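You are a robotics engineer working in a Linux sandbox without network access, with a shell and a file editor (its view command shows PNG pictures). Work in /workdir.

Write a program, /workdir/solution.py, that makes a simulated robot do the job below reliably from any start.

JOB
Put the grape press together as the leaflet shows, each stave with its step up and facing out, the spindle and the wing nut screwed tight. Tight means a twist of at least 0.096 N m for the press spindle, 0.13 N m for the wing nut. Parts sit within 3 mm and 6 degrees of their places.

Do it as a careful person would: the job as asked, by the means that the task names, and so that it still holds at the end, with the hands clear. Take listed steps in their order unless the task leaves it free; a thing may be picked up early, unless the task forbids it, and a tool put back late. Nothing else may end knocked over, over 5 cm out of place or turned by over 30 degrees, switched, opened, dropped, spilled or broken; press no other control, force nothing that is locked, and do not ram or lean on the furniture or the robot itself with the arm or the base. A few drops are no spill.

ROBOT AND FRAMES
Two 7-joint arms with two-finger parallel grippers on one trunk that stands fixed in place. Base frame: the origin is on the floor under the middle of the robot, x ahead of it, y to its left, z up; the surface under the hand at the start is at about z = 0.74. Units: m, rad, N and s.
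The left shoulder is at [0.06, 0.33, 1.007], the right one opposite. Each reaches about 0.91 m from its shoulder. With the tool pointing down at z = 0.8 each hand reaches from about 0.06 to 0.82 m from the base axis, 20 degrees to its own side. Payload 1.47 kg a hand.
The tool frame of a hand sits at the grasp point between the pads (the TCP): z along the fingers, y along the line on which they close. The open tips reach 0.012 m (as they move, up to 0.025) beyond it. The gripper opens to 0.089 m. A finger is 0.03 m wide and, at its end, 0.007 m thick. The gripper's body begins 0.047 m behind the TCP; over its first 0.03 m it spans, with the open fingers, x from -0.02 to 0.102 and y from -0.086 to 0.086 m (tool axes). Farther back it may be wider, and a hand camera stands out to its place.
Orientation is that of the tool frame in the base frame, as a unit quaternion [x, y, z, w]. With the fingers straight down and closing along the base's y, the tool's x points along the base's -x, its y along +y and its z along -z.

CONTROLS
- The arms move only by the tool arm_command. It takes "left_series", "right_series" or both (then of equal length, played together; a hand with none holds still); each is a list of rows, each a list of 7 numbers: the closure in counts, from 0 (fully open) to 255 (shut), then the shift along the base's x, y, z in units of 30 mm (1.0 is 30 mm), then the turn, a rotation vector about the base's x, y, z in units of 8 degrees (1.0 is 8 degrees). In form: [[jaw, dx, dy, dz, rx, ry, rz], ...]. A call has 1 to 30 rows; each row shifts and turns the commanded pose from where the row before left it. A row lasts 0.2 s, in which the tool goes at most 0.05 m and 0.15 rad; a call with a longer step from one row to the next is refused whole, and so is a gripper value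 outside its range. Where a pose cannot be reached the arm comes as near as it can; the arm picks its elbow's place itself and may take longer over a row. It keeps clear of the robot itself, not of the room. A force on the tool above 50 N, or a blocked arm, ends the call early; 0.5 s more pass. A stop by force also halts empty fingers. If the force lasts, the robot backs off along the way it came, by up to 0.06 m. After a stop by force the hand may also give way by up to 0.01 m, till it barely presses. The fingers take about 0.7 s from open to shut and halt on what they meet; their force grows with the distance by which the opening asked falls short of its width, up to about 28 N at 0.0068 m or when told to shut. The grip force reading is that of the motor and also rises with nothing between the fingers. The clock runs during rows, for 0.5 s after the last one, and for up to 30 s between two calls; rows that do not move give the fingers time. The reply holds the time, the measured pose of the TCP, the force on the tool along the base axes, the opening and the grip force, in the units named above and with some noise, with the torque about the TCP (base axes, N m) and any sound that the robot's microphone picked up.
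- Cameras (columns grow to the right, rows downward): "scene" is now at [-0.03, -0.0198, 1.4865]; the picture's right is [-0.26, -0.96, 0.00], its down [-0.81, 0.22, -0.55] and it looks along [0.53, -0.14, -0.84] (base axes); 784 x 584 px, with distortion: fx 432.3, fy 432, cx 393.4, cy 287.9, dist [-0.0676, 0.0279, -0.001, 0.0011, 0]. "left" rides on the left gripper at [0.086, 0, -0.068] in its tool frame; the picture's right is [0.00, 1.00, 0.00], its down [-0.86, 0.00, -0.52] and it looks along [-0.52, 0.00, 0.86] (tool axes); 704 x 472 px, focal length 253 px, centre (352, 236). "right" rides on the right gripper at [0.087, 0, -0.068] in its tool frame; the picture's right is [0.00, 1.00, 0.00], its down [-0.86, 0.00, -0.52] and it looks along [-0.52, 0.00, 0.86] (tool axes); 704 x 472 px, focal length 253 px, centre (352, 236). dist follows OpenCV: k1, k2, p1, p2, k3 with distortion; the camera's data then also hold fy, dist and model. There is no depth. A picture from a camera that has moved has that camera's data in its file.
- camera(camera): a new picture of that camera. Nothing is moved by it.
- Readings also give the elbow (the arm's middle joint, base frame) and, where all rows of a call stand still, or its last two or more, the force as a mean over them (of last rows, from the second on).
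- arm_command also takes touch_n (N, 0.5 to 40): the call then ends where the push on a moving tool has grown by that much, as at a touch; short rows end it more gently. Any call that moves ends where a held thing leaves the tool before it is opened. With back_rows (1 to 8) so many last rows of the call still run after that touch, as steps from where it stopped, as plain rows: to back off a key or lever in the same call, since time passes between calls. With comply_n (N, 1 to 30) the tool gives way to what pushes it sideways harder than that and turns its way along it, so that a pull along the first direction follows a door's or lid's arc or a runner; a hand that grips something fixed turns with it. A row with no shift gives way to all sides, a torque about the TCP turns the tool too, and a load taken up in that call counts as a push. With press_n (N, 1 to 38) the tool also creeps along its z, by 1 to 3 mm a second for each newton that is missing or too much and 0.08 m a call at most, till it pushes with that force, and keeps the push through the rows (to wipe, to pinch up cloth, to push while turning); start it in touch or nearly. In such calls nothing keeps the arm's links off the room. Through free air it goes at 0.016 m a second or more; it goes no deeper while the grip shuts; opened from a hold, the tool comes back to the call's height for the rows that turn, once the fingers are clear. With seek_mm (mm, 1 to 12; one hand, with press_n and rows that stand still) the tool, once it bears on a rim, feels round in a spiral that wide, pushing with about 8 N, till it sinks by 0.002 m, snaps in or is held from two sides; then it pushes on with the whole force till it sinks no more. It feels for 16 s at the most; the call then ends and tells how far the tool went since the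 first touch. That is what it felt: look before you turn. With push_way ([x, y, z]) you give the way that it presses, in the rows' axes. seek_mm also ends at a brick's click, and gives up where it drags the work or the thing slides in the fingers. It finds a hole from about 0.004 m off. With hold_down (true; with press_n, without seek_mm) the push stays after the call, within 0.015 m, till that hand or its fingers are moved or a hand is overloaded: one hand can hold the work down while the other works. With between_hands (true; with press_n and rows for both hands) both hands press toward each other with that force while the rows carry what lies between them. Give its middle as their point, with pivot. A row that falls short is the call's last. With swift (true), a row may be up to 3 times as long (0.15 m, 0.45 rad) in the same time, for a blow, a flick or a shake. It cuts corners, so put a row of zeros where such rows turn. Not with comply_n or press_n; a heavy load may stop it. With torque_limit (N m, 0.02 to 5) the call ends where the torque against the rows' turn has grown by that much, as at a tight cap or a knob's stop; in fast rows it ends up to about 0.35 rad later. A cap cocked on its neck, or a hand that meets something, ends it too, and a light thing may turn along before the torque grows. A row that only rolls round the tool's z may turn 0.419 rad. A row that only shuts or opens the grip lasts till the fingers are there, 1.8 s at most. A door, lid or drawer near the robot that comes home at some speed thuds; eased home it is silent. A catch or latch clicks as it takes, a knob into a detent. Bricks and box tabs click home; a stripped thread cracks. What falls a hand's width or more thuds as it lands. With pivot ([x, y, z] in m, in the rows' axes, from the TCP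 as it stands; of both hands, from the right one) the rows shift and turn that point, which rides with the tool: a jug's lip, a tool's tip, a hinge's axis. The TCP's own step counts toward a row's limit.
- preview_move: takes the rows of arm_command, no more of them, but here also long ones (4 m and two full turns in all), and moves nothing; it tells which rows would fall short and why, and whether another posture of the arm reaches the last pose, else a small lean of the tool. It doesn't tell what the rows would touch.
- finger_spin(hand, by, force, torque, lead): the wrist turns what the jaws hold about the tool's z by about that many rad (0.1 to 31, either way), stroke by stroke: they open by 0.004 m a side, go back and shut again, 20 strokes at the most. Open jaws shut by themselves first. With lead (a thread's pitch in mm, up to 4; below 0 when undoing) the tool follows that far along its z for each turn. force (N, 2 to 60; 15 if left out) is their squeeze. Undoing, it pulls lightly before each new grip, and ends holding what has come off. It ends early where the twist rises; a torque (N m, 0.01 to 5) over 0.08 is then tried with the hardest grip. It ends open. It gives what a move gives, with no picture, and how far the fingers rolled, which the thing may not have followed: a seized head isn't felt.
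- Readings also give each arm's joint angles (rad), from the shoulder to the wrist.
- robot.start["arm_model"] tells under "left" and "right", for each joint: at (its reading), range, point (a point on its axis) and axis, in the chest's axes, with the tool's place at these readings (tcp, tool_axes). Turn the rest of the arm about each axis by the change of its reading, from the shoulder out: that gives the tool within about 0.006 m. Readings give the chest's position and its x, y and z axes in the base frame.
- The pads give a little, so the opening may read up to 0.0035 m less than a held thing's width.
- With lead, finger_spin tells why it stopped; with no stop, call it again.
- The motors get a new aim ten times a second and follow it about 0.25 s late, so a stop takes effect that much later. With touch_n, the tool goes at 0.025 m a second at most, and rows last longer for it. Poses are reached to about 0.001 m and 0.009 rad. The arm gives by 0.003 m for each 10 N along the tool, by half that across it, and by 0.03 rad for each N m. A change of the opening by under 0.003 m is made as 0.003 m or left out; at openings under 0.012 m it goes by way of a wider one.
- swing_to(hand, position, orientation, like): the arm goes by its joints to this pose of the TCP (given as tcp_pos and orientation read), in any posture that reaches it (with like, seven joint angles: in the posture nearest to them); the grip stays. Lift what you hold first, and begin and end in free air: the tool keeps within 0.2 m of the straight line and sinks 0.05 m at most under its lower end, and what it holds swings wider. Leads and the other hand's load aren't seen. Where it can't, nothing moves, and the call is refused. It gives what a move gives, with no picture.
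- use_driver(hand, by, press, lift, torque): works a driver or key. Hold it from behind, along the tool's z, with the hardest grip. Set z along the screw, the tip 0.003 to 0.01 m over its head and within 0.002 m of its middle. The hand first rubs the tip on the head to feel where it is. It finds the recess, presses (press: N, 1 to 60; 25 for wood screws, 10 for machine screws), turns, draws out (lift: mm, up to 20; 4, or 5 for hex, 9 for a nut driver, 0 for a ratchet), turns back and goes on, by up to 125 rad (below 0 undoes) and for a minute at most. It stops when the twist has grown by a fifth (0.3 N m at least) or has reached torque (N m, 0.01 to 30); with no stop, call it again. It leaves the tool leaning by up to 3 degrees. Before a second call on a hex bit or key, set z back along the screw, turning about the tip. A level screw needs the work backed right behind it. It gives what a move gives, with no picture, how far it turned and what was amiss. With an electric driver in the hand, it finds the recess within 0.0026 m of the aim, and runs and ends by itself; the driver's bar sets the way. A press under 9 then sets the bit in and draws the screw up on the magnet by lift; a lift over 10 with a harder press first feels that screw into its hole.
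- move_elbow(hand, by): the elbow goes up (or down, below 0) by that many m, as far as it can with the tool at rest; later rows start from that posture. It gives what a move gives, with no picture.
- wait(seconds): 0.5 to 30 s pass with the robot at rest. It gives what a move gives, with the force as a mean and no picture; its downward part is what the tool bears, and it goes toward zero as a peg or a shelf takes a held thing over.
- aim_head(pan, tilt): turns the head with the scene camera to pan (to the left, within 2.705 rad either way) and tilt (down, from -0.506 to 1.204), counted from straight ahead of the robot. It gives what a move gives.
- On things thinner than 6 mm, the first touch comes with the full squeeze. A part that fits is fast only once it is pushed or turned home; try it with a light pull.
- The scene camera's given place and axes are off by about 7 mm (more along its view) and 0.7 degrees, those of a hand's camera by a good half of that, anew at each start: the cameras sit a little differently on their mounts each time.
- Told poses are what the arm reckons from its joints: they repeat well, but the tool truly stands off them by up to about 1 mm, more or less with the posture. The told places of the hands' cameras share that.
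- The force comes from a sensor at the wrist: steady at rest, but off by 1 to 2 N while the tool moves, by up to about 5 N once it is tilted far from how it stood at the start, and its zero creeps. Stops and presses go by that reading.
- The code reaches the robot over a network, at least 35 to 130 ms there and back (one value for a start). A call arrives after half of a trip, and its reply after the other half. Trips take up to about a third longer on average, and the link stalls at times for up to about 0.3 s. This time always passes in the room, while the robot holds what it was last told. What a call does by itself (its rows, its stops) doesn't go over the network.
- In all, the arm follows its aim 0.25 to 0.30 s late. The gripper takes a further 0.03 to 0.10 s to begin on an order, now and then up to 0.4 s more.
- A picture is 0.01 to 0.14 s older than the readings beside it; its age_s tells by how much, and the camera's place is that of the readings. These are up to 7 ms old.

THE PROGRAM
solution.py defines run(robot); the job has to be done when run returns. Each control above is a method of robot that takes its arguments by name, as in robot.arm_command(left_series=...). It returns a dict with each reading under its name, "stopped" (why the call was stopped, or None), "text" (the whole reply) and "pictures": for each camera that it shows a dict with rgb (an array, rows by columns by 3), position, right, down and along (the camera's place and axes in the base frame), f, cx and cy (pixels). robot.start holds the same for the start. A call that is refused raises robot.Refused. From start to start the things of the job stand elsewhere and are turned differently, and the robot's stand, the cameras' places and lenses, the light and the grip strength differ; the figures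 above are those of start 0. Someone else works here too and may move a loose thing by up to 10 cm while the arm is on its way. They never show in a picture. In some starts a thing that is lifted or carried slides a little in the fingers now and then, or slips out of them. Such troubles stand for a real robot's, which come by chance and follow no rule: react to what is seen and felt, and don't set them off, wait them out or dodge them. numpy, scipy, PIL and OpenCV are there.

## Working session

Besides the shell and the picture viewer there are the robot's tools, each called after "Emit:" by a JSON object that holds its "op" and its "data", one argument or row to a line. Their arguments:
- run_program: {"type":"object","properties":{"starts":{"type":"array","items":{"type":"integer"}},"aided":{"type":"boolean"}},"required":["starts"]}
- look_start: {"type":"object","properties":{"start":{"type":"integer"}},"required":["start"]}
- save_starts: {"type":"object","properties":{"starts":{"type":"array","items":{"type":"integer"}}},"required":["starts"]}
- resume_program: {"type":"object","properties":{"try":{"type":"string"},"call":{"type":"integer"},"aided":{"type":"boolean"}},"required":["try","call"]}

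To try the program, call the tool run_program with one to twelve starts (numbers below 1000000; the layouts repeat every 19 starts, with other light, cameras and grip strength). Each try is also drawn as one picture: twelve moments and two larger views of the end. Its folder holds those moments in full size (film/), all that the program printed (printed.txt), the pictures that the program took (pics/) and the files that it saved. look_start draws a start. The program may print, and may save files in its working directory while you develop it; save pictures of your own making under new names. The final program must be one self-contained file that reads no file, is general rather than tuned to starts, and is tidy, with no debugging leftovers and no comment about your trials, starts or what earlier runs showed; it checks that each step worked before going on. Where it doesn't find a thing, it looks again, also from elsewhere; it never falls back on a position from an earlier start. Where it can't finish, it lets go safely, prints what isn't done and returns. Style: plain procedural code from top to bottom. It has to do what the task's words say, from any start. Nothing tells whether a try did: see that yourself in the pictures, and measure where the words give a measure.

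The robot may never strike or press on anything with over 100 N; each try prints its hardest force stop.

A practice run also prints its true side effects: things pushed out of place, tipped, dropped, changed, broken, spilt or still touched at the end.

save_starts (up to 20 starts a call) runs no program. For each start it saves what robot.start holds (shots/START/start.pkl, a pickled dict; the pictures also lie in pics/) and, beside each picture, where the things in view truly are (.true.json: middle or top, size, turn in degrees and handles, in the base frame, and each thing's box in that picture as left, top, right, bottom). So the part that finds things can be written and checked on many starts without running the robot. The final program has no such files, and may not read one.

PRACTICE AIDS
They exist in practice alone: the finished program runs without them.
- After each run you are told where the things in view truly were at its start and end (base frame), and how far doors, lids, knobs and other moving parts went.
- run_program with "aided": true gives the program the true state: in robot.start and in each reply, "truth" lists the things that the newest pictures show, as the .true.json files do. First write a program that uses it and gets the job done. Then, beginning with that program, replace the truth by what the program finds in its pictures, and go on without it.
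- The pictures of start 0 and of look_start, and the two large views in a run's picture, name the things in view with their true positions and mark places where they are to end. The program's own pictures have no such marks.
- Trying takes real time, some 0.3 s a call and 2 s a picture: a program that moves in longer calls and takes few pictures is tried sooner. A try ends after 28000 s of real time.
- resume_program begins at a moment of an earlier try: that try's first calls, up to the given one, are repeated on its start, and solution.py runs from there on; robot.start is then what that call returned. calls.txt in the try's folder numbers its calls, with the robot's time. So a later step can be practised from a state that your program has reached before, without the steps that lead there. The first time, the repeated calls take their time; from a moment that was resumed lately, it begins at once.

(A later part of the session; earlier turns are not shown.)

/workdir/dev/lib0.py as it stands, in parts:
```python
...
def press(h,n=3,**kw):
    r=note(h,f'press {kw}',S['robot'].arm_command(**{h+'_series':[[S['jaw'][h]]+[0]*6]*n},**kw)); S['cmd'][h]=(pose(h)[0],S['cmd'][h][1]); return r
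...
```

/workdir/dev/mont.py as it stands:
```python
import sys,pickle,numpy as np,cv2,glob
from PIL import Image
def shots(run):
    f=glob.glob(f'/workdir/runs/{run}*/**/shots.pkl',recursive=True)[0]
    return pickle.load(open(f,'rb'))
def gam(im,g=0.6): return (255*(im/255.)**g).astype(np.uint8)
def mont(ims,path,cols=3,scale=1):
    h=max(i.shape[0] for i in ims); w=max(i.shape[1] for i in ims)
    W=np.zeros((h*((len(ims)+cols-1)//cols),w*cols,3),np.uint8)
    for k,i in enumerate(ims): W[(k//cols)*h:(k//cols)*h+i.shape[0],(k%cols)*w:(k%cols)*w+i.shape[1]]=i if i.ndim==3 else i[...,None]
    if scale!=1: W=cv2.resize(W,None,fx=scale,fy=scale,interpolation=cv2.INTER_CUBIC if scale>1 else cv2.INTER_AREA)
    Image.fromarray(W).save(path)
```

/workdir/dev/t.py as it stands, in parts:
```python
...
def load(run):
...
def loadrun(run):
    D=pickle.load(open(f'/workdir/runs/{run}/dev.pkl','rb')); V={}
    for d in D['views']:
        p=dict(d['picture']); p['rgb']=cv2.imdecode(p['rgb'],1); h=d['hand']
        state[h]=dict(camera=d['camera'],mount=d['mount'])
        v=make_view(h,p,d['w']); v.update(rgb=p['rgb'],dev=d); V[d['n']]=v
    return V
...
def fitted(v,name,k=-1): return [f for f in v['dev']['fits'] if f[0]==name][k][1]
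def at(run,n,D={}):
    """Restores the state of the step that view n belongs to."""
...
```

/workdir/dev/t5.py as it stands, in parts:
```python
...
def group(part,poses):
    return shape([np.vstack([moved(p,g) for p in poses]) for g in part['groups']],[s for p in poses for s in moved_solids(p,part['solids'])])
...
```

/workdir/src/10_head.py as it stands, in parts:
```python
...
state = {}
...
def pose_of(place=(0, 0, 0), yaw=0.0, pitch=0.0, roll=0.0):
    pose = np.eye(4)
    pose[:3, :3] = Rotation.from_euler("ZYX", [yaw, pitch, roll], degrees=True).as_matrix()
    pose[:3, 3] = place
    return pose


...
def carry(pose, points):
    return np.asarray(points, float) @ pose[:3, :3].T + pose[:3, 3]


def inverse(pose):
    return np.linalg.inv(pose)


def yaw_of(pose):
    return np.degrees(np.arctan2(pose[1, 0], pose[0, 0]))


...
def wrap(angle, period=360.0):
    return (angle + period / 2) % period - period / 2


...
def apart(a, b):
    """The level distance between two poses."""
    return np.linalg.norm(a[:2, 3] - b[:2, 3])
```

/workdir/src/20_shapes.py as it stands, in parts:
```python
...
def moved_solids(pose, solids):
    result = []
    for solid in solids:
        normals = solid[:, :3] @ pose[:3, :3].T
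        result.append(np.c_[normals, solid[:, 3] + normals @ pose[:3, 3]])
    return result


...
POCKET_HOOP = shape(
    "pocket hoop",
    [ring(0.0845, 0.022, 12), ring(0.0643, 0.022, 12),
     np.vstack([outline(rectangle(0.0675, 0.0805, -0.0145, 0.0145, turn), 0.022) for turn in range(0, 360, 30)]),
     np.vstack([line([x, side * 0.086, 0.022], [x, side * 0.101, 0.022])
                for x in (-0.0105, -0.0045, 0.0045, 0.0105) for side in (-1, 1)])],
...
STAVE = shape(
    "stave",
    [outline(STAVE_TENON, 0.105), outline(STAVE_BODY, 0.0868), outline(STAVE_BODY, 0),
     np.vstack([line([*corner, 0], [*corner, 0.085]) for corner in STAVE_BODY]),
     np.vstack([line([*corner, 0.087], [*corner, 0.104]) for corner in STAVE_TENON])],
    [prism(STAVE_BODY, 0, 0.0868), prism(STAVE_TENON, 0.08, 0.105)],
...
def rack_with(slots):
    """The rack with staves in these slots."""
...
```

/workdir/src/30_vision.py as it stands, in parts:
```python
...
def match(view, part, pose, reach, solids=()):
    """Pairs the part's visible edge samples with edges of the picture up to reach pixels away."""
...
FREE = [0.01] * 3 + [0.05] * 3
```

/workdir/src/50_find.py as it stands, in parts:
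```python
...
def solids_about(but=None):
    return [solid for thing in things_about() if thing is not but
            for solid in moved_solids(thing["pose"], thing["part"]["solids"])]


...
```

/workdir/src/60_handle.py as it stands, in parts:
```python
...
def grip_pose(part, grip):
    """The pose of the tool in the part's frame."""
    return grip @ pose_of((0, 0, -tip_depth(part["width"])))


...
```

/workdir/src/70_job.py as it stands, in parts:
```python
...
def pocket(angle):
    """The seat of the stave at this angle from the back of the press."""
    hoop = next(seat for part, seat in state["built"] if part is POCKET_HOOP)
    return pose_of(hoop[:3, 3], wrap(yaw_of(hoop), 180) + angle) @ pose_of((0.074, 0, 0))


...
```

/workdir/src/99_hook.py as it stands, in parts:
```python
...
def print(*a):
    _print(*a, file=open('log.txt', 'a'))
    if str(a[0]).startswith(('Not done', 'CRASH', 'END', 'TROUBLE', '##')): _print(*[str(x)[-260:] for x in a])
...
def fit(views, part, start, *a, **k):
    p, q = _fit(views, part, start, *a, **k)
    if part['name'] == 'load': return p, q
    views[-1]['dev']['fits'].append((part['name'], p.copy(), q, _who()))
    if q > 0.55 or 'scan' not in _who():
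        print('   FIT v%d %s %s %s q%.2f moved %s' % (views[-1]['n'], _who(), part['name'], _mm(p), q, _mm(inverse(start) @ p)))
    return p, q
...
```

```bash
cd /workdir && cat > dev/t19.py <<'E'
exec(open('/workdir/dev/t.py').read())
import re
rv=lambda p:np.degrees([ -p[1,2],p[0,2]]).round(2)
for s in sys.argv[1:]:
    run='022_start'+s; D=pickle.load(open(f'/workdir/runs/{run}/dev.pkl','rb')); P=D['poses']; V=loadrun(run)
    L=open(f'/workdir/runs/{run}/log.txt').read().split('\n'); print('==',s)
    for i,l in enumerate(L):
        m=re.match(r'  SET (stave) (left|right) calls (\d+) off \[(.*?)\]',l)
        if not m: continue
        n=int([x for x in L[:i] if x.startswith(' c')][-1].split()[0][1:]); n0=n-int(m.group(3))
        if n0 not in V or n+4 not in V: continue
        at(run,n0); v=V[n0]; press=fitted(v,'press'); state['press']=press
        T=P[n-1][1]; ang=min(range(0,360,30),key=lambda a:apart(press@pocket(a),T)); K=press@pocket(ang)
        hs=[s for p,s in state['built'] if p is POCKET_HOOP][0]; sol=solids_about()+moved_solids(v['tool']@inverse(grip_pose(STAVE,STAVE['grips'][0])),STAVE['solids'])
        H,q=fit([v],POCKET_HOOP,press@hs,[.005,.005,.005,.03,.03,.03],sol); K2=H@inverse(hs)@pocket(ang)@pose_of((0,0,0.022))
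        c=V[n+4]; S=fitted(c,'stave'); K3=fitted(c,'press')@pocket(ang)
        g=int([x for x in L[:i] if 'grasp/set_jaws' in x][-1].split()[0][1:]); w=V[max(k for k in V if k<g)]
        rk=[f for f in w['dev']['fits'] if f[0]=='stave rack']
        Rk=fit([w],rack_with(w['dev']['slots']),rk[-1][1],FREE)[0] if rk else np.eye(4)
        f=lambda d:(K[:3,:3].T@d*1000).round(1)
        print(m.group(2)[0],'%4d'%wrap(ang),'tool-pocket',f(carry(T,(0,0,0.09))-K[:3,3])[:2],'free hoop pocket',f(K2[:3,3]-K[:3,3]-[0,0,0.022]),'tilt',rv(H),'yaw %.1f'%wrap(yaw_of(H)-yaw_of(press@hs)),'stave-pocket',f(S[:3,3]-K3[:3,3])[:2],'rack tilt',rv(Rk),'dz %.1f'%(Rk[2,3]*1000-740))
E
python3 dev/t19.py 85 91
```

```text
== 85
l  -90 tool-pocket [-1.6  3. ] free hoop pocket [-0.1 -0.   0.4] tilt [-0.29  0.01] yaw 0.0 stave-pocket [-0.2  0.9] rack tilt [-0.21 -0.15] dz 0.6
l  -60 tool-pocket [-1.2  2.1] free hoop pocket [-0.1 -0.   0.3] tilt [-0.16 -0.12] yaw 0.0 stave-pocket [-0.5  0.3] rack tilt [-0.07 -0.01] dz 0.7
l  -30 tool-pocket [-0.5  2.9] free hoop pocket [-0.1  0.1  0.2] tilt [-0.18 -0.04] yaw 0.1 stave-pocket [-0.4  0.4] rack tilt [-0.04 -0.06] dz 0.6
l    0 tool-pocket [0.5 1.9] free hoop pocket [-0.1 -0.2  0.2] tilt [-0.12 -0.16] yaw 0.0 stave-pocket [-0.6  0.1] rack tilt [-0.16 -0.05] dz 0.4
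l   30 tool-pocket [0.5 1.2] free hoop pocket [0.  0.  0.5] tilt [-0.07 -0.21] yaw 0.1 stave-pocket [0.2 0.1] rack tilt [-0.13 -0.15] dz 1.0
l   60 tool-pocket [1.2 2. ] free hoop pocket [-0.3  0.9 -0.2] tilt [-0.13 -0.13] yaw 0.6 stave-pocket [-0.2 -0.4] rack tilt [-0.13 -0.06] dz -0.4
l   90 tool-pocket [1.  2.5] free hoop pocket [0.  0.5 0.5] tilt [ 0.04 -0.05] yaw 0.3 stave-pocket [-0.2  1.5] rack tilt [-0.08  0.16] dz 0.0
l -120 tool-pocket [-1.1  0.8] free hoop pocket [-0.1  0.3  1. ] tilt [-0.55  0.04] yaw 0.2 stave-pocket [0.1 0.2] rack tilt [-0.08 -0.05] dz 0.3
l -150 tool-pocket [-0.7 -0.2] free hoop pocket [-0.   0.7  0.7] tilt [-0.41  0.12] yaw 0.3 stave-pocket [0.1 0.3] rack tilt [-0.19 -0.14] dz 0.7
l -180 tool-pocket [ 0.2 -0.7] free hoop pocket [-0.   0.7  0.2] tilt [-0.14  0.08] yaw 0.5 stave-pocket [-0.   0.7] rack tilt [ 0.08 -0.04] dz -0.1
l  150 tool-pocket [-0.3 -0. ] free hoop pocket [-0.3  0.8  0.5] tilt [0.36 0.16] yaw 0.6 stave-pocket [-0.5  1.4] rack tilt [-0.12 -0.01] dz -0.2
l  120 tool-pocket [0.2 1.3] free hoop pocket [-0.6  0.7  0.1] tilt [0.15 0.07] yaw 0.7 stave-pocket [-0.2 -0.2] rack tilt [-0.16 -0.07] dz 0.0
== 91
r  -90 tool-pocket [-0.2  0.2] free hoop pocket [ 0.  -0.   0.4] tilt [-0.17 -0.13] yaw -0.0 stave-pocket [-0.2  0.4] rack tilt [-0.15 -0.12] dz 0.1
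r  -60 tool-pocket [ 0.4 -9.3] free hoop pocket [0.1 0.1 0.4] tilt [-0.09 -0.18] yaw 0.0 stave-pocket [0.1 0.4] rack tilt [-0.18 -0.01] dz 0.5
l  -30 tool-pocket [-0.8 -7.8] free hoop pocket [-0.   0.  -0.3] tilt [-0.17  0.26] yaw 0.0 stave-pocket [-0.6  0.4] rack tilt [-0.21 -0.19] dz 0.5
l    0 tool-pocket [0.5 3.1] free hoop pocket [-0.  -0.   0.1] tilt [-0.3   0.02] yaw 0.1 stave-pocket [0.4 1. ] rack tilt [-0.07 -0.07] dz 0.2
l   30 tool-pocket [-0.2  1.9] free hoop pocket [ 0.1  0.2 -0.2] tilt [-0.24  0.2 ] yaw 0.3 stave-pocket [-0.7 -0.5] rack tilt [-0.06 -0.1 ] dz 0.4
l   60 tool-pocket [1.1 3.5] free hoop pocket [-0.2  0.  -0.1] tilt [-0.06  0.14] yaw 0.0 stave-pocket [ 0.1 -0.6] rack tilt [-0.16 -0.17] dz 0.7
l   90 tool-pocket [1.6 2.5] free hoop pocket [-0.1  0.2  0.2] tilt [ 0.08 -0.02] yaw 0.1 stave-pocket [-0.4  1.3] rack tilt [-0.08 -0.23] dz 0.3
l -120 tool-pocket [-0.2  0.4] free hoop pocket [-0.3 -0.2 -0.7] tilt [ 0.24 -0.33] yaw 0.1 stave-pocket [0.6 0.2] rack tilt [-0.06 -0.23] dz -0.1
l -150 tool-pocket [-0.  -0.9] free hoop pocket [ 0.1 -0.1  0. ] tilt [-0.24 -0.2 ] yaw -0.1 stave-pocket [0.8 0.4] rack tilt [-0.12 -0.1 ] dz 0.2
l -180 tool-pocket [-0.5  0.8] free hoop pocket [-0.   0.7  0.5] tilt [0.06 0.29] yaw 0.2 stave-pocket [0.3 0.8] rack tilt [-0.2 -0.1] dz -0.4
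l  150 tool-pocket [1.3 0.4] free hoop pocket [-0.1  0.7 -0.2] tilt [-0.02 -0.18] yaw 0.3 stave-pocket [0.1 0.5] rack tilt [-0.15 -0.04] dz 0.4
l  120 tool-pocket [1.1 0.4] free hoop pocket [-0.6  1.3 -0.5] tilt [ 0.51 -0.64] yaw 0.7 stave-pocket [ 0.3 -0. ] rack tilt [-0.03  0.  ] dz -0.1
```

```bash
cd /workdir && wc -l src/*.py && cat src/10_head.py src/20_shapes.py
```

```text
   72 src/10_head.py
  161 src/20_shapes.py
  177 src/30_vision.py
  165 src/40_motion.py
  134 src/50_find.py
  196 src/60_handle.py
  202 src/70_job.py
   91 src/99_hook.py
 1198 total
"""Puts the grape press together in the order of its leaflet.

Parts are found by fitting their edges in the pictures of the hand cameras, and are set in by feel.
Lengths are in metres and angles in degrees. A pose is a 4 x 4 matrix in the base frame; a part's own
frame lies in the middle of its underside, with z up.
"""
import cv2
import numpy as np
from scipy.spatial.transform import Rotation

robot = None
state = {}


class Trouble(Exception):
    """A step went wrong."""


# ---------------------------------------------------------------- poses

def pose_of(place=(0, 0, 0), yaw=0.0, pitch=0.0, roll=0.0):
    pose = np.eye(4)
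    pose[:3, :3] = Rotation.from_euler("ZYX", [yaw, pitch, roll], degrees=True).as_matrix()
    pose[:3, 3] = place
    return pose


def nudge(step):
    """The pose for a shift and a rotation vector, six numbers in all."""
    pose = pose_of(step[:3])
    pose[:3, :3] = Rotation.from_rotvec(step[3:]).as_matrix()
    return pose


def shifted(pose, x=0.0, y=0.0, z=0.0):
    return pose_of((x, y, z)) @ pose


def aim(place, facing, lean=0.0):
    """A tool pose with the fingers down and the camera toward facing; with lean the fingers point that way too."""
    return pose_of(place, facing, -lean) @ np.diag([1, -1, -1, 1])


def carry(pose, points):
    return np.asarray(points, float) @ pose[:3, :3].T + pose[:3, 3]


def inverse(pose):
    return np.linalg.inv(pose)


def yaw_of(pose):
    return np.degrees(np.arctan2(pose[1, 0], pose[0, 0]))


def tilt_of(pose):
    return np.degrees(np.arccos(min(1.0, abs(pose[2, 2]))))


def wrap(angle, period=360.0):
    return (angle + period / 2) % period - period / 2


def heading(angle):
    return np.array([np.cos(np.radians(angle)), np.sin(np.radians(angle)), 0.0])


def apart(a, b):
    """The level distance between two poses."""
    return np.linalg.norm(a[:2, 3] - b[:2, 3])


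# ---------------------------------------------------------------- shapes of the parts

def polygon(apothem, sides=0, x=0.0, y=0.0, turn=0.0):
    """Corners of a regular polygon with a side facing along x; without a number of sides, of a circle."""
    sides = sides or max(12, int(apothem * 3000))
    angles = (np.arange(sides) + 0.5) * 2 * np.pi / sides + np.radians(turn)
    return np.c_[np.cos(angles), np.sin(angles)] * apothem / np.cos(np.pi / sides) + [x, y]


def rectangle(x0, x1, y0, y1, turn=0.0):
    return np.array([[x0, y0], [x1, y0], [x1, y1], [x0, y1]]) @ pose_of(yaw=turn)[:2, :2].T


def line(a, b):
    """Samples of a straight edge: rows of a point and the direction there."""
    a, b = np.array(a, float), np.array(b, float)
    length = np.linalg.norm(b - a)
    count = max(1, int(length / 0.002))
    along = (np.arange(count)[:, None] + 1) / (count + 1)
    return np.c_[a + along * (b - a), np.tile((b - a) / length, (count, 1))]


def outline(corners, z):
    return np.vstack([line([*a, z], [*b, z]) for a, b in zip(corners, np.roll(corners, -1, axis=0))])


def ring(radius, z, sides=0, **where):
    return outline(polygon(radius, sides, **where), z)


def prism(corners, z0, z1):
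    """A convex solid: rows of an outward normal and its offset."""
    sides = np.roll(corners, -1, axis=0) - corners
    normals = np.c_[sides[:, 1], -sides[:, 0]] / np.linalg.norm(sides, axis=1)[:, None]
    walls = np.c_[normals, np.zeros(len(corners)), (normals * corners).sum(1)]
    return np.vstack([walls, [0, 0, 1, z1], [0, 0, -1, -z0]])


def cylinder(radius, z0, z1):
    return prism(polygon(radius, 16), z0, z1)


def moved(pose, edges):
    return np.c_[carry(pose, edges[:, :3]), edges[:, 3:] @ pose[:3, :3].T]


def moved_solids(pose, solids):
    result = []
    for solid in solids:
        normals = solid[:, :3] @ pose[:3, :3].T
        result.append(np.c_[normals, solid[:, 3] + normals @ pose[:3, 3]])
    return result


def shape(name, edges, solids=(), yaws=(0,), **facts):
    """A part: its edges, a thinned set of them for searching, the solids that can hide them, and its turns."""
    thinned = [edge[np.linspace(0, len(edge) - 1, min(len(edge), 28)).astype(int)] for edge in edges]
    return dict(name=name, edges=np.vstack(edges), sparse=np.vstack(thinned), solids=list(solids), yaws=list(yaws),
                groups=edges, **facts)


def joined(name, members):
    """One shape of several parts, each with its pose."""
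    return shape(name, [moved(pose, part["edges"]) for part, pose in members],
                 [solid for part, pose in members for solid in moved_solids(pose, part["solids"])])


def pinch(x, z, facing, lean=0.0, turn=0.0):
    """A grip, as the pose of the point between the fingertips in the part's frame."""
    return pose_of(yaw=turn) @ aim((x, 0, z), facing, lean)


# A part's bulk is the room that it takes. Its width is the opening of the jaws that hold it by one of its grips.
ROUND = range(0, 360, 15)

BASE = shape(
    "press base",
    [ring(0.11185, 0.056), ring(0.10705, 0.056), ring(0.0138, 0.056), ring(0.0063, 0.056),
     ring(0.0024, 0.0695, y=0.0892), ring(0.0024, 0.0695, y=-0.0892)],
    bulk=cylinder(0.115, 0, 0.07))

DISC = shape(
    "drain disc",
    [ring(0.0618, 0.0027), ring(0.0204, 0.0155), ring(0.0152, 0.0155)],
    [cylinder(0.0204, 0, 0.0155), cylinder(0.0618, 0, 0.0027)],
    bulk=cylinder(0.062, 0, 0.016), width=0.0407, grips=[pinch(0, 0.0055, facing) for facing in ROUND])

POCKET_HOOP = shape(
    "pocket hoop",
    [ring(0.0845, 0.022, 12), ring(0.0643, 0.022, 12),
     np.vstack([outline(rectangle(0.0675, 0.0805, -0.0145, 0.0145, turn), 0.022) for turn in range(0, 360, 30)]),
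     np.vstack([line([x, side * 0.086, 0.022], [x, side * 0.101, 0.022])
                for x in (-0.0105, -0.0045, 0.0045, 0.0105) for side in (-1, 1)])],
    [prism(rectangle(0.0643, 0.0845, -0.021, 0.021, turn), 0, 0.022) for turn in range(0, 360, 30)],
    yaws=range(-90, 90, 5), bulk=cylinder(0.09, 0, 0.022), width=0.02,
    grips=[pinch(0.0744, 0.006, facing, turn=turn) for turn in (0, 30, 150, 180, 210, 330) for facing in (90, -90)])

STAVE_BODY, STAVE_TENON = rectangle(-0.00555, 0.00555, -0.01366, 0.01366), rectangle(-0.0056, 0.0009, -0.0116, 0.0116)
STAVE = shape(
    "stave",
    [outline(STAVE_TENON, 0.105), outline(STAVE_BODY, 0.0868), outline(STAVE_BODY, 0),
     np.vstack([line([*corner, 0], [*corner, 0.085]) for corner in STAVE_BODY]),
     np.vstack([line([*corner, 0.087], [*corner, 0.104]) for corner in STAVE_TENON])],
    [prism(STAVE_BODY, 0, 0.0868), prism(STAVE_TENON, 0.08, 0.105)],
    bulk=prism(STAVE_BODY, 0, 0.105), width=0.0118,
    grips=[pinch(0, 0.065, facing, lean) for facing in (90, -90) for lean in (0, 8, -8)])

TOP_HOOP = shape(
    "top hoop",
    [ring(0.0805, 0.020), ring(0.0775, 0.020), ring(0.0805, 0.0015), ring(0.0775, 0.0005)],
    [prism(rectangle(0.0775, 0.0805, -0.008, 0.008, turn), 0, 0.020) for turn in range(0, 360, 10)],
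    bulk=cylinder(0.081, 0, 0.02), width=0.004,
    grips=[pinch(0.0785, 0.009, facing, turn=turn) for turn in ROUND for facing in (90, -90)])

SPINDLE = shape(
    "spindle",
    [ring(0.00605, 0.1403), ring(0.006, 0)] + [line([0, y, 0.012], [0, y, 0.135]) for y in (0.008, -0.008)],
    [cylinder(0.0078, 0.010, 0.139), cylinder(0.006, 0, 0.010)],
    bulk=cylinder(0.008, 0, 0.1403), width=0.016, grips=[pinch(0, 0.120, facing) for facing in ROUND])

STAND = shape(
    "spindle's stand",
    [ring(0.026, 0.0465, 4), ring(0.0088, 0.0465), ring(0.00605, 0.1473)],
    [cylinder(0.008, 0, 0.145)], yaws=range(-45, 45, 6), bulk=cylinder(0.035, 0, 0.148))

EMPTY_STAND = shape("empty stand", [ring(0.026, 0.0465, 4)], bulk=cylinder(0.035, 0, 0.047))

PLATE = shape(
    "pressing plate",
    [ring(0.063, 0.014), ring(0.019, 0.056), ring(0.0088, 0.056)],
    [cylinder(0.019, 0, 0.056), cylinder(0.063, 0, 0.014)],
    bulk=cylinder(0.063, 0, 0.056), width=0.036, grips=[pinch(0, 0.046, facing) for facing in ROUND])

BLOCK = shape(
    "block",
    [ring(0.025, 0.0283), ring(0.0093, 0.0283), ring(0.025, 0.0)], [cylinder(0.025, 0, 0.0283)],
    bulk=cylinder(0.025, 0, 0.0283), width=0.05,
    grips=[pinch(0, 0.014, facing, lean) for facing in ROUND for lean in (22, 32)])

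NUT = shape(
    "wing nut",
    [ring(0.01417, 0.0252), ring(0.0088, 0.0252), ring(0.0208, 0.0023),
     np.vstack([line([end * x0, y, z0], [end * x1, y, z1]) for end in (1, -1) for y in (0.0037, -0.0037)
                for x0, z0, x1, z1 in ((0.016, 0.0264, 0.027, 0.0376), (0.027, 0.0376, 0.037, 0.0364))])],
    [cylinder(0.0142, 0, 0.0252)] + [prism(rectangle(x0, 0.038, -0.0037, 0.0037, turn), 0.008, z1)
                                     for x0, z1 in ((0.014, 0.026), (0.024, 0.032)) for turn in (0, 180)],
    yaws=range(-90, 90, 10), bulk=cylinder(0.04, 0, 0.038), width=0.0278,
    grips=[pinch(0, 0.008, facing) for facing in (-22.5, 157.5)])

SLOTS = [pose_of((x, y, 0.0054)) for x in (0.03, -0.03) for y in np.arange(-2.5, 3) * 0.05]


def rack_with(slots):
    """The rack with staves in these slots."""
    rails = [rectangle(0.0129, 0.0471, -0.1502, 0.1502, turn) for turn in (0, 180)]
    edges = [outline(rail, 0.0258) for rail in rails]
    edges += [np.vstack([moved(SLOTS[slot], outline(corners, z)) for slot in slots[half::2]])
              for corners, z in ((STAVE_TENON, 0.105), (STAVE_BODY, 0.0868)) for half in range(min(2, len(slots)))]
    solids = [solid for slot in slots for solid in moved_solids(SLOTS[slot], STAVE["solids"])]
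    return shape("stave rack", edges, solids + [prism(rail, 0, 0.0258) for rail in rails], yaws=range(90, 270, 2),
                 bulk=prism(rectangle(-0.048, 0.048, -0.151, 0.151), 0, 0.111 if slots else 0.026))
```

```bash
cd /workdir && cat src/30_vision.py
```

```text
# ---------------------------------------------------------------- seeing

def tip_depth(width):
    """How far the fingertips reach beyond the TCP at this opening."""
    return np.sqrt(0.055 ** 2 - (width / 2 - 0.009) ** 2) - 0.030


def finger_solids(width):
    tip, half = tip_depth(width), width / 2
    solids = [prism(rectangle(-0.03, 0.04, -0.1, 0.1), -0.1, -0.045)]
    for turn in (0, 180):
        solids.append(prism(rectangle(-0.018, 0.018, half - 0.0005, half + 0.011, turn), -0.06, tip + 0.002))
        solids.append(prism(rectangle(-0.020, 0.020, half - 0.0005, half + 0.020, turn), -0.06, tip - 0.014))
        solids.append(prism(rectangle(-0.022, 0.022, half - 0.0005, 0.1, turn), -0.06, tip - 0.040))
    return solids


def told_camera(picture):
    pose = pose_of(picture["position"])
    pose[:3, :3] = Rotation.from_matrix(np.c_[picture["right"], picture["down"], picture["along"]]).as_matrix()
    return pose


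def make_view(hand, picture, width):
    image = 255 * (np.asarray(picture["rgb"], np.float32) / 255) ** 0.7
    told = told_camera(picture)
    tool = told @ inverse(state[hand]["camera"])
    return dict(hand=hand, image=cv2.GaussianBlur(image, (0, 0), 0.6), told=told, tool=tool,
                f=picture["f"], centre=np.array([picture["cx"] - 0.5, picture["cy"] - 0.5]),
                solids=moved_solids(tool, finger_solids(width)))


def camera_of(view):
    return view["told"] @ nudge(state[view["hand"]]["mount"])


def project(view, points):
    local = carry(inverse(camera_of(view)), points)
    return local[..., :2] / np.maximum(local[..., 2:], 0.005) * view["f"] + view["centre"]


def project_edges(view, points, directions):
    """Pixels of edge samples, and the edges' unit normals in the picture."""
    pixels = project(view, points)
    along = project(view, points + directions * 1e-4) - pixels
    return pixels, along[..., ::-1] * [1, -1] / (np.linalg.norm(along, axis=-1, keepdims=True) + 1e-9)


def in_picture(view, pixels):
    return ((pixels > 5) & (pixels < np.array(view["image"].shape[1::-1]) - 6)).all(-1)


def hidden(view, points, solids):
    """Which points have one of the solids between them and the camera."""
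    rays = camera_of(view)[:3, 3] - points
    result = np.zeros(len(points), bool)
    for solid in solids:
        slope = rays @ solid[:, :3].T + 1e-12
        crossing = (solid[:, 3] - 0.0004 - points @ solid[:, :3].T) / slope
        enter = np.where(slope < 0, crossing, 0).max(1)
        leave = np.where(slope > 0, crossing, 1).min(1)
        result |= enter < leave
    return result


def edge_field(view):
    """Per pixel, the direction of the edge as a doubled angle, with a length near 1 on any clear edge."""
    if "field" not in view:
        gx, gy = (cv2.Sobel(view["image"], cv2.CV_32F, *order) / 8 for order in ((1, 0), (0, 1)))
        xx, yy, xy = (gx * gx).sum(2), (gy * gy).sum(2), (gx * gy).sum(2)
        scale = (xx + yy + cv2.GaussianBlur(xx + yy, (0, 0), 2)) / 2 + 25
        view["field"] = cv2.GaussianBlur(np.dstack([(xx - yy) / scale, 2 * xy / scale]), (0, 0), 0.8)
    return view["field"]


def edge_scores(view, part, pose, places, solids=()):
    """How well the picture agrees with the edges of the part, turned as in pose, at each of the places."""
    edges = moved(pose, part["sparse"])
    edges = edges[~hidden(view, edges[:, :3], [*moved_solids(pose, part["solids"]), *solids])]
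    to_camera, scores = inverse(camera_of(view)), []
    x, y, z, dx, dy, dz = moved(to_camera, edges).T.astype(np.float32)
    shifts = ((places - pose[:3, 3]) @ to_camera[:3, :3].T).astype(np.float32)
    f, cx, cy = np.float32([view["f"], *view["centre"]])
    for shift in np.array_split(shifts, len(places) // 300 + 1):
        depth = np.maximum(z + shift[:, 2:], 0.005)
        u, v = (x + shift[:, :1]) / depth, (y + shift[:, 1:2]) / depth
        du, dv = dx - u * dz, dy - v * dz
        seen = cv2.remap(edge_field(view), u * f + cx, v * f + cy, cv2.INTER_LINEAR)
        agreement = seen[..., 0] * (dv * dv - du * du) - seen[..., 1] * 2 * du * dv
        scores.append((agreement / (du * du + dv * dv + 1e-9)).sum(1) / max(10, len(edges)))
    return np.concatenate(scores)


def grid(centre, span, step, heights=(0.0,)):
    xs = np.arange(-round(span / step), round(span / step) + 1) * step
    return np.stack(np.meshgrid(xs, xs, heights), -1).reshape(-1, 3) + centre


def search(view, part, poses, places, solids=()):
    """For each of the places, the best score among the turns of these poses, and which pose gave it."""
    scores = np.array([edge_scores(view, part, pose, places, solids) for pose in poses])
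    return scores.max(0), scores.argmax(0)


def best_near(view, part, pose, span, heights=(0.0,), turns=(0.0,), solids=()):
    """The pose that agrees best with the picture, up to span from the given one."""
    poses, places = [pose @ pose_of(yaw=turn) for turn in turns], grid(pose[:3, 3], span, 0.001, heights)
    scores, which = search(view, part, poses, places, solids)
    return shifted(poses[which[scores.argmax()]], *(places[scores.argmax()] - pose[:3, 3]))


def match(view, part, pose, reach, solids=()):
    """Pairs the part's visible edge samples with edges of the picture up to reach pixels away."""
    edges = moved(pose, part["edges"])
    pixels, normals = project_edges(view, edges[:, :3], edges[:, 3:])
    blocking = [*view["solids"], *moved_solids(pose, part["solids"]), *solids]
    visible = in_picture(view, pixels) & ~hidden(view, edges[:, :3], blocking)
    points, pixels, normals = part["edges"][visible, :3], pixels[visible], normals[visible]
    if not len(points):
        return dict(view=view, points=points, pixels=pixels, normals=normals, visible=0, close=0)
    steps = np.arange(-reach - 0.5, reach + 0.51, 0.25)
    probes = (pixels[:, None] + normals[:, None] * steps[:, None]).astype(np.float32)
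    colours = cv2.remap(view["image"], probes[..., 0], probes[..., 1], cv2.INTER_CUBIC)
    contrast, steps = np.linalg.norm(colours[:, 4:] - colours[:, :-4], axis=2), steps[2:-2]
    before, here, after = contrast[:, :-2], contrast[:, 1:-1], contrast[:, 2:]
    worth = np.sqrt(here) * (here >= before) * (here > after) * (here > 5) * np.exp(-0.5 * (steps[1:-1] / reach) ** 2)
    best = np.arange(len(points)), worth.argmax(1)
    a, b, c = before[best], here[best], after[best]
    offsets = steps[1:-1][best[1]] + 0.125 * (a - c) / np.minimum(a - 2 * b + c, -1e-6)
    found = worth[best] > 0
    return dict(view=view, points=points[found], pixels=(pixels + normals * offsets[:, None])[found],
                normals=normals[found], visible=len(points), close=int((found & (abs(offsets) < 0.8)).sum()))


def solve(matches, start, change, slack, tolerance, tune=False):
    """Refines the change of a pose, and with tune the camera's mount, to bring the edges onto their matches."""
    arm = state[matches[0]["view"]["hand"]]
    weight = 1 / np.r_[slack, MOUNT_SLACK if tune else [1e-9] * 6] ** 2
    for _ in range(5):
        pose = start @ nudge(change)
        normal, gradient = np.diag(weight), weight * np.r_[change, arm["mount"] * tune]
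        for found in matches:
            view, points, normals = found["view"], found["points"], found["normals"]
            to_camera = inverse(camera_of(view)) @ pose
            local = carry(to_camera, points)
            flat = local[:, :2] / local[:, 2:]
            error = ((flat * view["f"] + view["centre"] - found["pixels"]) * normals).sum(1)
            pull = np.c_[normals, -(normals * flat).sum(1)] * view["f"] / local[:, 2:]
            own = pull @ to_camera[:3, :3]
            rows = np.c_[own, np.cross(points, own), -pull, -np.cross(local, pull)]
            trust = 1 / (1 + (error / tolerance) ** 2) / 0.6 ** 2
            normal += rows.T @ (rows * trust[:, None])
            gradient += rows.T @ (error * trust)
        step = -np.linalg.solve(normal, gradient)
        change = change + step[:6]
        if tune:
            arm["mount"] = arm["mount"] + step[6:]
    return change


def fit(views, part, start, slack, solids=(), tune=False, reaches=(3, 2, 1.5, 1.5)):
    """Fits the part to the views. Gives its pose and the share of its visible edges that were seen there."""
    change = np.zeros(6)
    for reach in reaches:
        matches = [match(view, part, start @ nudge(change), reach, solids) for view in views]
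        change = solve(matches, start, change, slack, reach / 4, tune)
    pose = start @ nudge(change)
    matches = [match(view, part, pose, 1.5, solids) for view in views]
    return pose, sum(m["close"] for m in matches) / max(30, sum(m["visible"] for m in matches))


MOUNT_SLACK = [0.004] * 3 + [0.01] * 3
LYING = [0.005, 0.005, 0.0003, 1e-5, 1e-5, 0.05]
PINCHED = [0.001, 0.0005, 0.002, 0.015, 0.005, 0.01]
FREE = [0.01] * 3 + [0.05] * 3
```

```bash
cd /workdir && cat src/40_motion.py src/50_find.py
```

```text
# ---------------------------------------------------------------- moving

HANDS = ("left", "right")
PARKS = dict(left=aim((0.30, 0.36, 1.10), 0), right=aim((0.30, -0.46, 1.10), 0))
FULL_OPENING = 0.0888


def call(control, **arguments):
    state["reading"] = getattr(robot, control)(**arguments)
    return state["reading"]


def reading(hand, name):
    return np.array(state["reading"][f"{hand}_{name}"])


def tool(hand):
    pose = pose_of(reading(hand, "tcp_pos"))
    pose[:3, :3] = Rotation.from_quat(reading(hand, "orientation")).as_matrix()
    return pose


def hang(hand):
    """How far the hand and its load reach below the TCP."""
    load = state[hand]["load"]
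    return max(0.025, 0.005 + inverse(load["held"])[2, 3]) if load else 0.025


def check_hold(hand):
    load = state[hand]["load"]
    if load and reading(hand, "grip_width") < 0.002:
        state[hand]["load"] = None
        raise Trouble(f"the {load['part']['name']} slipped out of the fingers")


def outward(hand, pose):
    """The level vector from the shoulder to the pose."""
    return (pose[:3, 3] - state[hand]["shoulder"]) * [1, 1, 0]


def bearing(hand, pose):
    return np.degrees(np.arctan2(*outward(hand, pose)[1::-1]))


def wrist_turn(hand, pose):
    """How far the camera is turned from the side of the hand that looks away from the shoulder."""
    x, y, _ = outward(hand, pose) @ pose[:3, :3]
    return np.degrees(np.arctan2(y, x))


def reaches(hand, pose):
    turn = wrist_turn(hand, pose)
    wrist = carry(pose, -0.076 * heading(turn) - [0, 0, 0.247])
    return abs(turn) < 158 and 0.15 < np.linalg.norm(wrist - state[hand]["shoulder"]) < 0.636


def posture(hand, pose):
    """Joint angles for the pose with the elbow upright."""
    model = state[hand]["model"]
    first, last = model["axis"][0][2], -np.dot(model["axis"][6], model["tool_axes"][2])
    joints = np.radians([first * bearing(hand, pose), 0, 0, 110, 0, 75, last * wrist_turn(hand, pose)])
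    for _ in range(15):
        link, points, axes = state["chest"], [], []
        for at, point, axis, joint in zip(model["at"], np.array(model["point"]), np.array(model["axis"]), joints):
            points.append(carry(link, point))
            axes.append(link[:3, :3] @ axis)
            link = link @ nudge(np.r_[point, axis * (joint - at)]) @ pose_of(-point)
        tcp = carry(link, model["tcp"])
        turn = Rotation.from_matrix(pose[:3, :3] @ np.array(model["tool_axes"]) @ link[:3, :3].T).as_rotvec()
        slopes = np.c_[np.cross(axes, tcp - points), axes].T * [1, 1, 0, 1, 1, 1, 1]
        step = slopes.T @ np.linalg.solve(slopes @ slopes.T + 1e-4 * np.eye(6), np.r_[pose[:3, 3] - tcp, turn])
        joints = joints + step / max(1, abs(step).max() / 0.4)
    return np.clip(joints, -3.05, 3.05)


def swing(hand, pose):
    try:
        reply = call("swing_to", hand=hand, position=pose[:3, 3].tolist(), like=posture(hand, pose).tolist(),
                     orientation=Rotation.from_matrix(pose[:3, :3]).as_quat().tolist())
    except robot.Refused:
        raise Trouble(f"the {hand} arm can't get to {pose[:3, 3].round(2)}")
    state[hand].update(aim=tool(hand) if reply["stopped"] else pose, settled=False)
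    check_hold(hand)
    if reply["stopped"]:
        raise Trouble(f"the {hand} arm was stopped on its way")


def play(hand, rows, **options):
    """Runs rows of a shift and a rotation vector, then rests. Tells whether they ran to their end."""
    series = [[state[hand]["jaw"], *np.divide(row[:3], 0.03).tolist(), *(np.degrees(row[3:]) / 8).tolist()]
              for row in [*rows, np.zeros(6), np.zeros(6)]]
    reply = call("arm_command", **{f"{hand}_series": series}, **options)
    start, total = state[hand]["aim"], np.sum([np.zeros(6), *rows], axis=0)
    if reply["stopped"] and total[:3].any():
        total *= np.clip((tool(hand) - start)[:3, 3] @ total[:3] / (total[:3] @ total[:3]), 0, 1)
    commanded = pose_of(start[:3, 3]) @ nudge(total) @ shifted(start, *-start[:3, 3])
    if "now the measured one" in reply["text"] or abs(commanded - tool(hand)).max() > 0.03:
        commanded = tool(hand)
    state[hand].update(aim=commanded, settled=True)
    check_hold(hand)
    return not reply["stopped"]


def move(hand, goal, step=0.03, **options):
    """Moves the tool along a straight line. Tells whether it got there without being stopped."""
    start = state[hand]["aim"]
    change = np.r_[(goal - start)[:3, 3], Rotation.from_matrix(goal[:3, :3] @ start[:3, :3].T).as_rotvec()]
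    count = min(28, int(max(np.linalg.norm(change[:3]) / step, np.linalg.norm(change[3:]) / 0.12)) + 1)
    return play(hand, [change / count] * count, **options)


def rise(hand, height, **options):
    return move(hand, shifted(state[hand]["aim"], z=height), **options)


def sink(hand, level, **options):
    return rise(hand, level - state[hand]["aim"][2, 3], **options)


def set_jaws(hand, width):
    state[hand]["jaw"] = int(np.clip(round(255 * (1 - width / FULL_OPENING)), 0, 255))
    play(hand, [np.zeros(6)])


def eased(hand, pose):
    """The pose, leant about the lowest point of the hand and its load as far as it takes to reach it."""
    pivot = pose[:3, 3] - [0, 0, hang(hand)]
    for lean in range(0, 46, 3):
        turn = np.radians(lean) * heading(bearing(hand, pose) - 90)
        leant = nudge(np.r_[pivot, turn]) @ shifted(pose, *-pivot)
        if reaches(hand, leant):
            return leant
    return pose


def aloft(hand, pose):
    """The pose, raised so that the hand and its load pass over everything."""
    ceiling = max([0.89] + [thing["pose"][2, 3] + thing["part"]["bulk"][-2, 3] for thing in things_about()])
    return eased(hand, shifted(pose, z=max(0, ceiling + 0.025 + hang(hand) - pose[2, 3])))


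def travel(hand, goal):
    """Takes the hand up, over everything and down to the goal. The other hand makes way first."""
    for other in HANDS:
        if other != hand and goal is not PARKS[hand] and apart(tool(other), PARKS[other]) > 0.01:
            travel(other, PARKS[other])
    state["last"] = hand
    start, goal = state[hand]["aim"], eased(hand, goal)
    if aloft(hand, start)[2, 3] > start[2, 3] + 0.005 and not move(hand, aloft(hand, start)):
        raise Trouble(f"the {hand} arm was stopped on its way up")
    if aloft(hand, goal)[2, 3] < goal[2, 3] + 0.005:
        swing(hand, goal)
        return
    swing(hand, aloft(hand, goal))
    if not move(hand, goal, step=0.015):
        raise Trouble(f"the {hand} arm was stopped on its way down")


def look(hand):
    if not state[hand]["settled"]:
        call("wait", seconds=0.6)
        state[hand]["settled"] = True
    return make_view(hand, robot.camera(camera=hand)["pictures"][hand], float(reading(hand, "grip_width")))


# ---------------------------------------------------------------- finding the parts

# Places of the TCP from which the table is surveyed, counted from the press.
OUTLOOKS = [("right", -0.14, -0.36), ("right", -0.20, 0.02), ("left", -0.14, 0.36), ("left", 0.04, 0.30),
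            ("right", -0.02, -0.24), ("right", -0.24, -0.24), ("left", -0.24, 0.22), ("left", -0.04, 0.46)]

# Wrist turn, lean, roll, shift toward the shoulder and across, and height of the views that calibrate a camera.
CALIBRATION_VIEWS = [(0, 0, 0, 0, 0, 0.206), (120, 0, 0, 0.02, 0.05, 0.196), (80, 0, 0, 0.08, -0.03, 0.196),
                     (90, 0, 22, 0, 0, 0.196), (0, 30, 0, 0.08, 0, 0.186), (-80, 0, 0, 0.08, 0.03, 0.196),
                     (-90, 25, 0, 0.03, 0.06, 0.186), (-120, 0, 0, 0.02, -0.05, 0.196)]


def things_about():
    """Every thing whose place is known, loose or built in."""
    return state["loose"] + [dict(part=part, pose=state["press"] @ seat) for part, seat in state["built"]]


def solids_about(but=None):
    return [solid for thing in things_about() if thing is not but
            for solid in moved_solids(thing["pose"], thing["part"]["solids"])]


def gaps(points, but=None):
    """How far each point is from the nearest known thing."""
    result = np.full(len(points), 1.0)
    for thing in things_about():
        if thing is not but:
            bulk = moved_solids(thing["pose"], [thing["part"]["bulk"]])[0]
            result = np.minimum(result, (points @ bulk[:, :3].T - bulk[:, 3]).max(1))
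    return result


def levelled(hand, pose):
    """The pose set on the table as this arm reckons it."""
    return pose_of((*pose[:2, 3], state[hand]["table"]), yaw_of(pose))


def refit(view, part, pose, span=0.005, solids=()):
    """Fits a part that stands up to span from the pose. Gives the pose and how much of the part was seen."""
    turns = np.arange(-4, 5) if len(part["yaws"]) > 1 else [0]
    return fit([view], part, best_near(view, part, pose, span, turns=turns, solids=solids), LYING, solids)


def scan(view, part, centre, span, but=None):
    """Searches the table up to span round the centre for the part. Gives the sightings with their worth."""
    places = grid(levelled(view["hand"], centre)[:3, 3], span, 0.003)
    places = places[in_picture(view, project(view, places))]
    places = places[gaps(places + [0, 0, 0.001], but) > 0.01]
    sightings = []
    if len(places):
        poses = [pose_of(np.median(places, axis=0), yaw) for yaw in part["yaws"]]
        scores, which = search(view, part, poses, places)
        for _ in range(3):
            best = scores.argmax()
            scores[np.linalg.norm(places - places[best], axis=1) < 0.02] = -1
            pose, seen = refit(view, part, pose_of(places[best], part["yaws"][which[best]]), 0.004)
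            score = edge_scores(view, part, pose, pose[None, :3, 3])[0]
            if seen > 0.6 and score > 0.42 and seen + score > 1.25:
                sightings.append((seen + score, pose))
    return sorted(sightings, key=lambda sighting: -sighting[0])


def survey(parts, first):
    """Looks over the table, first with one hand, till these parts are seen clearly, and notes where they are."""
    things = [dict(part=part, worth=0.0) for part in parts]
    for hand, x, y in sorted(OUTLOOKS, key=lambda outlook: outlook[0] != first):
        doubtful = [thing for thing in things if thing["worth"] < 1.4]
        if doubtful:
            travel(hand, aim(state["press"][:3, 3] + [x, y, 0.31], 0, 25))
            view = look(hand)
        for thing in doubtful:
            for worth, pose in scan(view, thing["part"], view["tool"], 0.42, but=thing)[:1]:
                if not thing["worth"]:
                    state["loose"].append(thing)
                if worth > thing["worth"]:
                    thing.update(worth=worth, pose=pose)


def find(part):
    """The note on a loose thing. Where there is none, the table is searched again."""
    if not any(thing["part"] is part for thing in state["loose"]):
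        survey([part], state["last"])
    for thing in state["loose"]:
        if thing["part"] is part:
            return thing
    raise Trouble(f"the {part['name']} wasn't found")


def forget(thing):
    state["loose"] = [other for other in state["loose"] if other is not thing]


def find_base():
    """The rough place of the press base, from a camera that isn't calibrated yet."""
    for x, y in ((0.42, -0.10), (0.42, -0.30), (0.40, 0.10), (0.55, -0.15)):
        travel("right", aim((x, y, 1.06), 0, 25))
        view = look("right")
        places = grid((x + 0.1, y, 0.74), 0.35, 0.003, (-0.008, 0, 0.008))
        places = places[in_picture(view, project(view, places))]
        place = places[search(view, BASE, [pose_of(np.median(places, axis=0))], places)[0].argmax()]
        pose, seen = fit([view], BASE, pose_of(place), FREE)
        if seen > 0.55:
            return pose_of((*pose[:2, 3], 0.74))
    raise Trouble("the press base wasn't found")


def calibrate(hand):
    """Finds how the hand's camera sits on its mount, and the press's exact place, from views of the base."""
    press, views, matches = state["press"], [], []
    way, excess = bearing(hand, press), max(0, np.linalg.norm(outward(hand, press)) - 0.64)
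    for turn, lean, roll, back, across, height in CALIBRATION_VIEWS:
        place = press[:3, 3] - heading(way) * (excess + back) + heading(way + 90) * across + [0, 0, height]
        travel(hand, aim(place, way + turn, lean) @ pose_of(roll=-roll))
        view = look(hand)
        pose, seen = fit([view], BASE, best_near(view, BASE, press, 0.022, np.arange(-0.012, 0.013, 0.003)), FREE)
        if seen > 0.5:
            views.append(view)
            matches.append(match(view, BASE, pose, 1.5))
    if len(views) < 6:
        return False
    slack, change = [0.02, 0.02, 0.01, 1e-5, 1e-5, 0.02], np.zeros(6)
    for tolerance in (10, 1):
        change = solve(matches, press, change, slack, tolerance, tune=True)
    pose = max((press @ nudge(change) @ pose_of(yaw=turn) for turn in np.arange(-45, 45, 0.5)),
               key=lambda turned: sum(edge_scores(view, BASE, turned, turned[None, :3, 3]) for view in views))
    pose, seen = fit(views, BASE, pose, slack, tune=True, reaches=(2, 1.5, 1.5))
    if seen < 0.7:
        state[hand]["mount"] = np.zeros(6)
        return False
    state["press"] = pose
    state[hand].update(press=pose, table=pose[2, 3])
    return True
```

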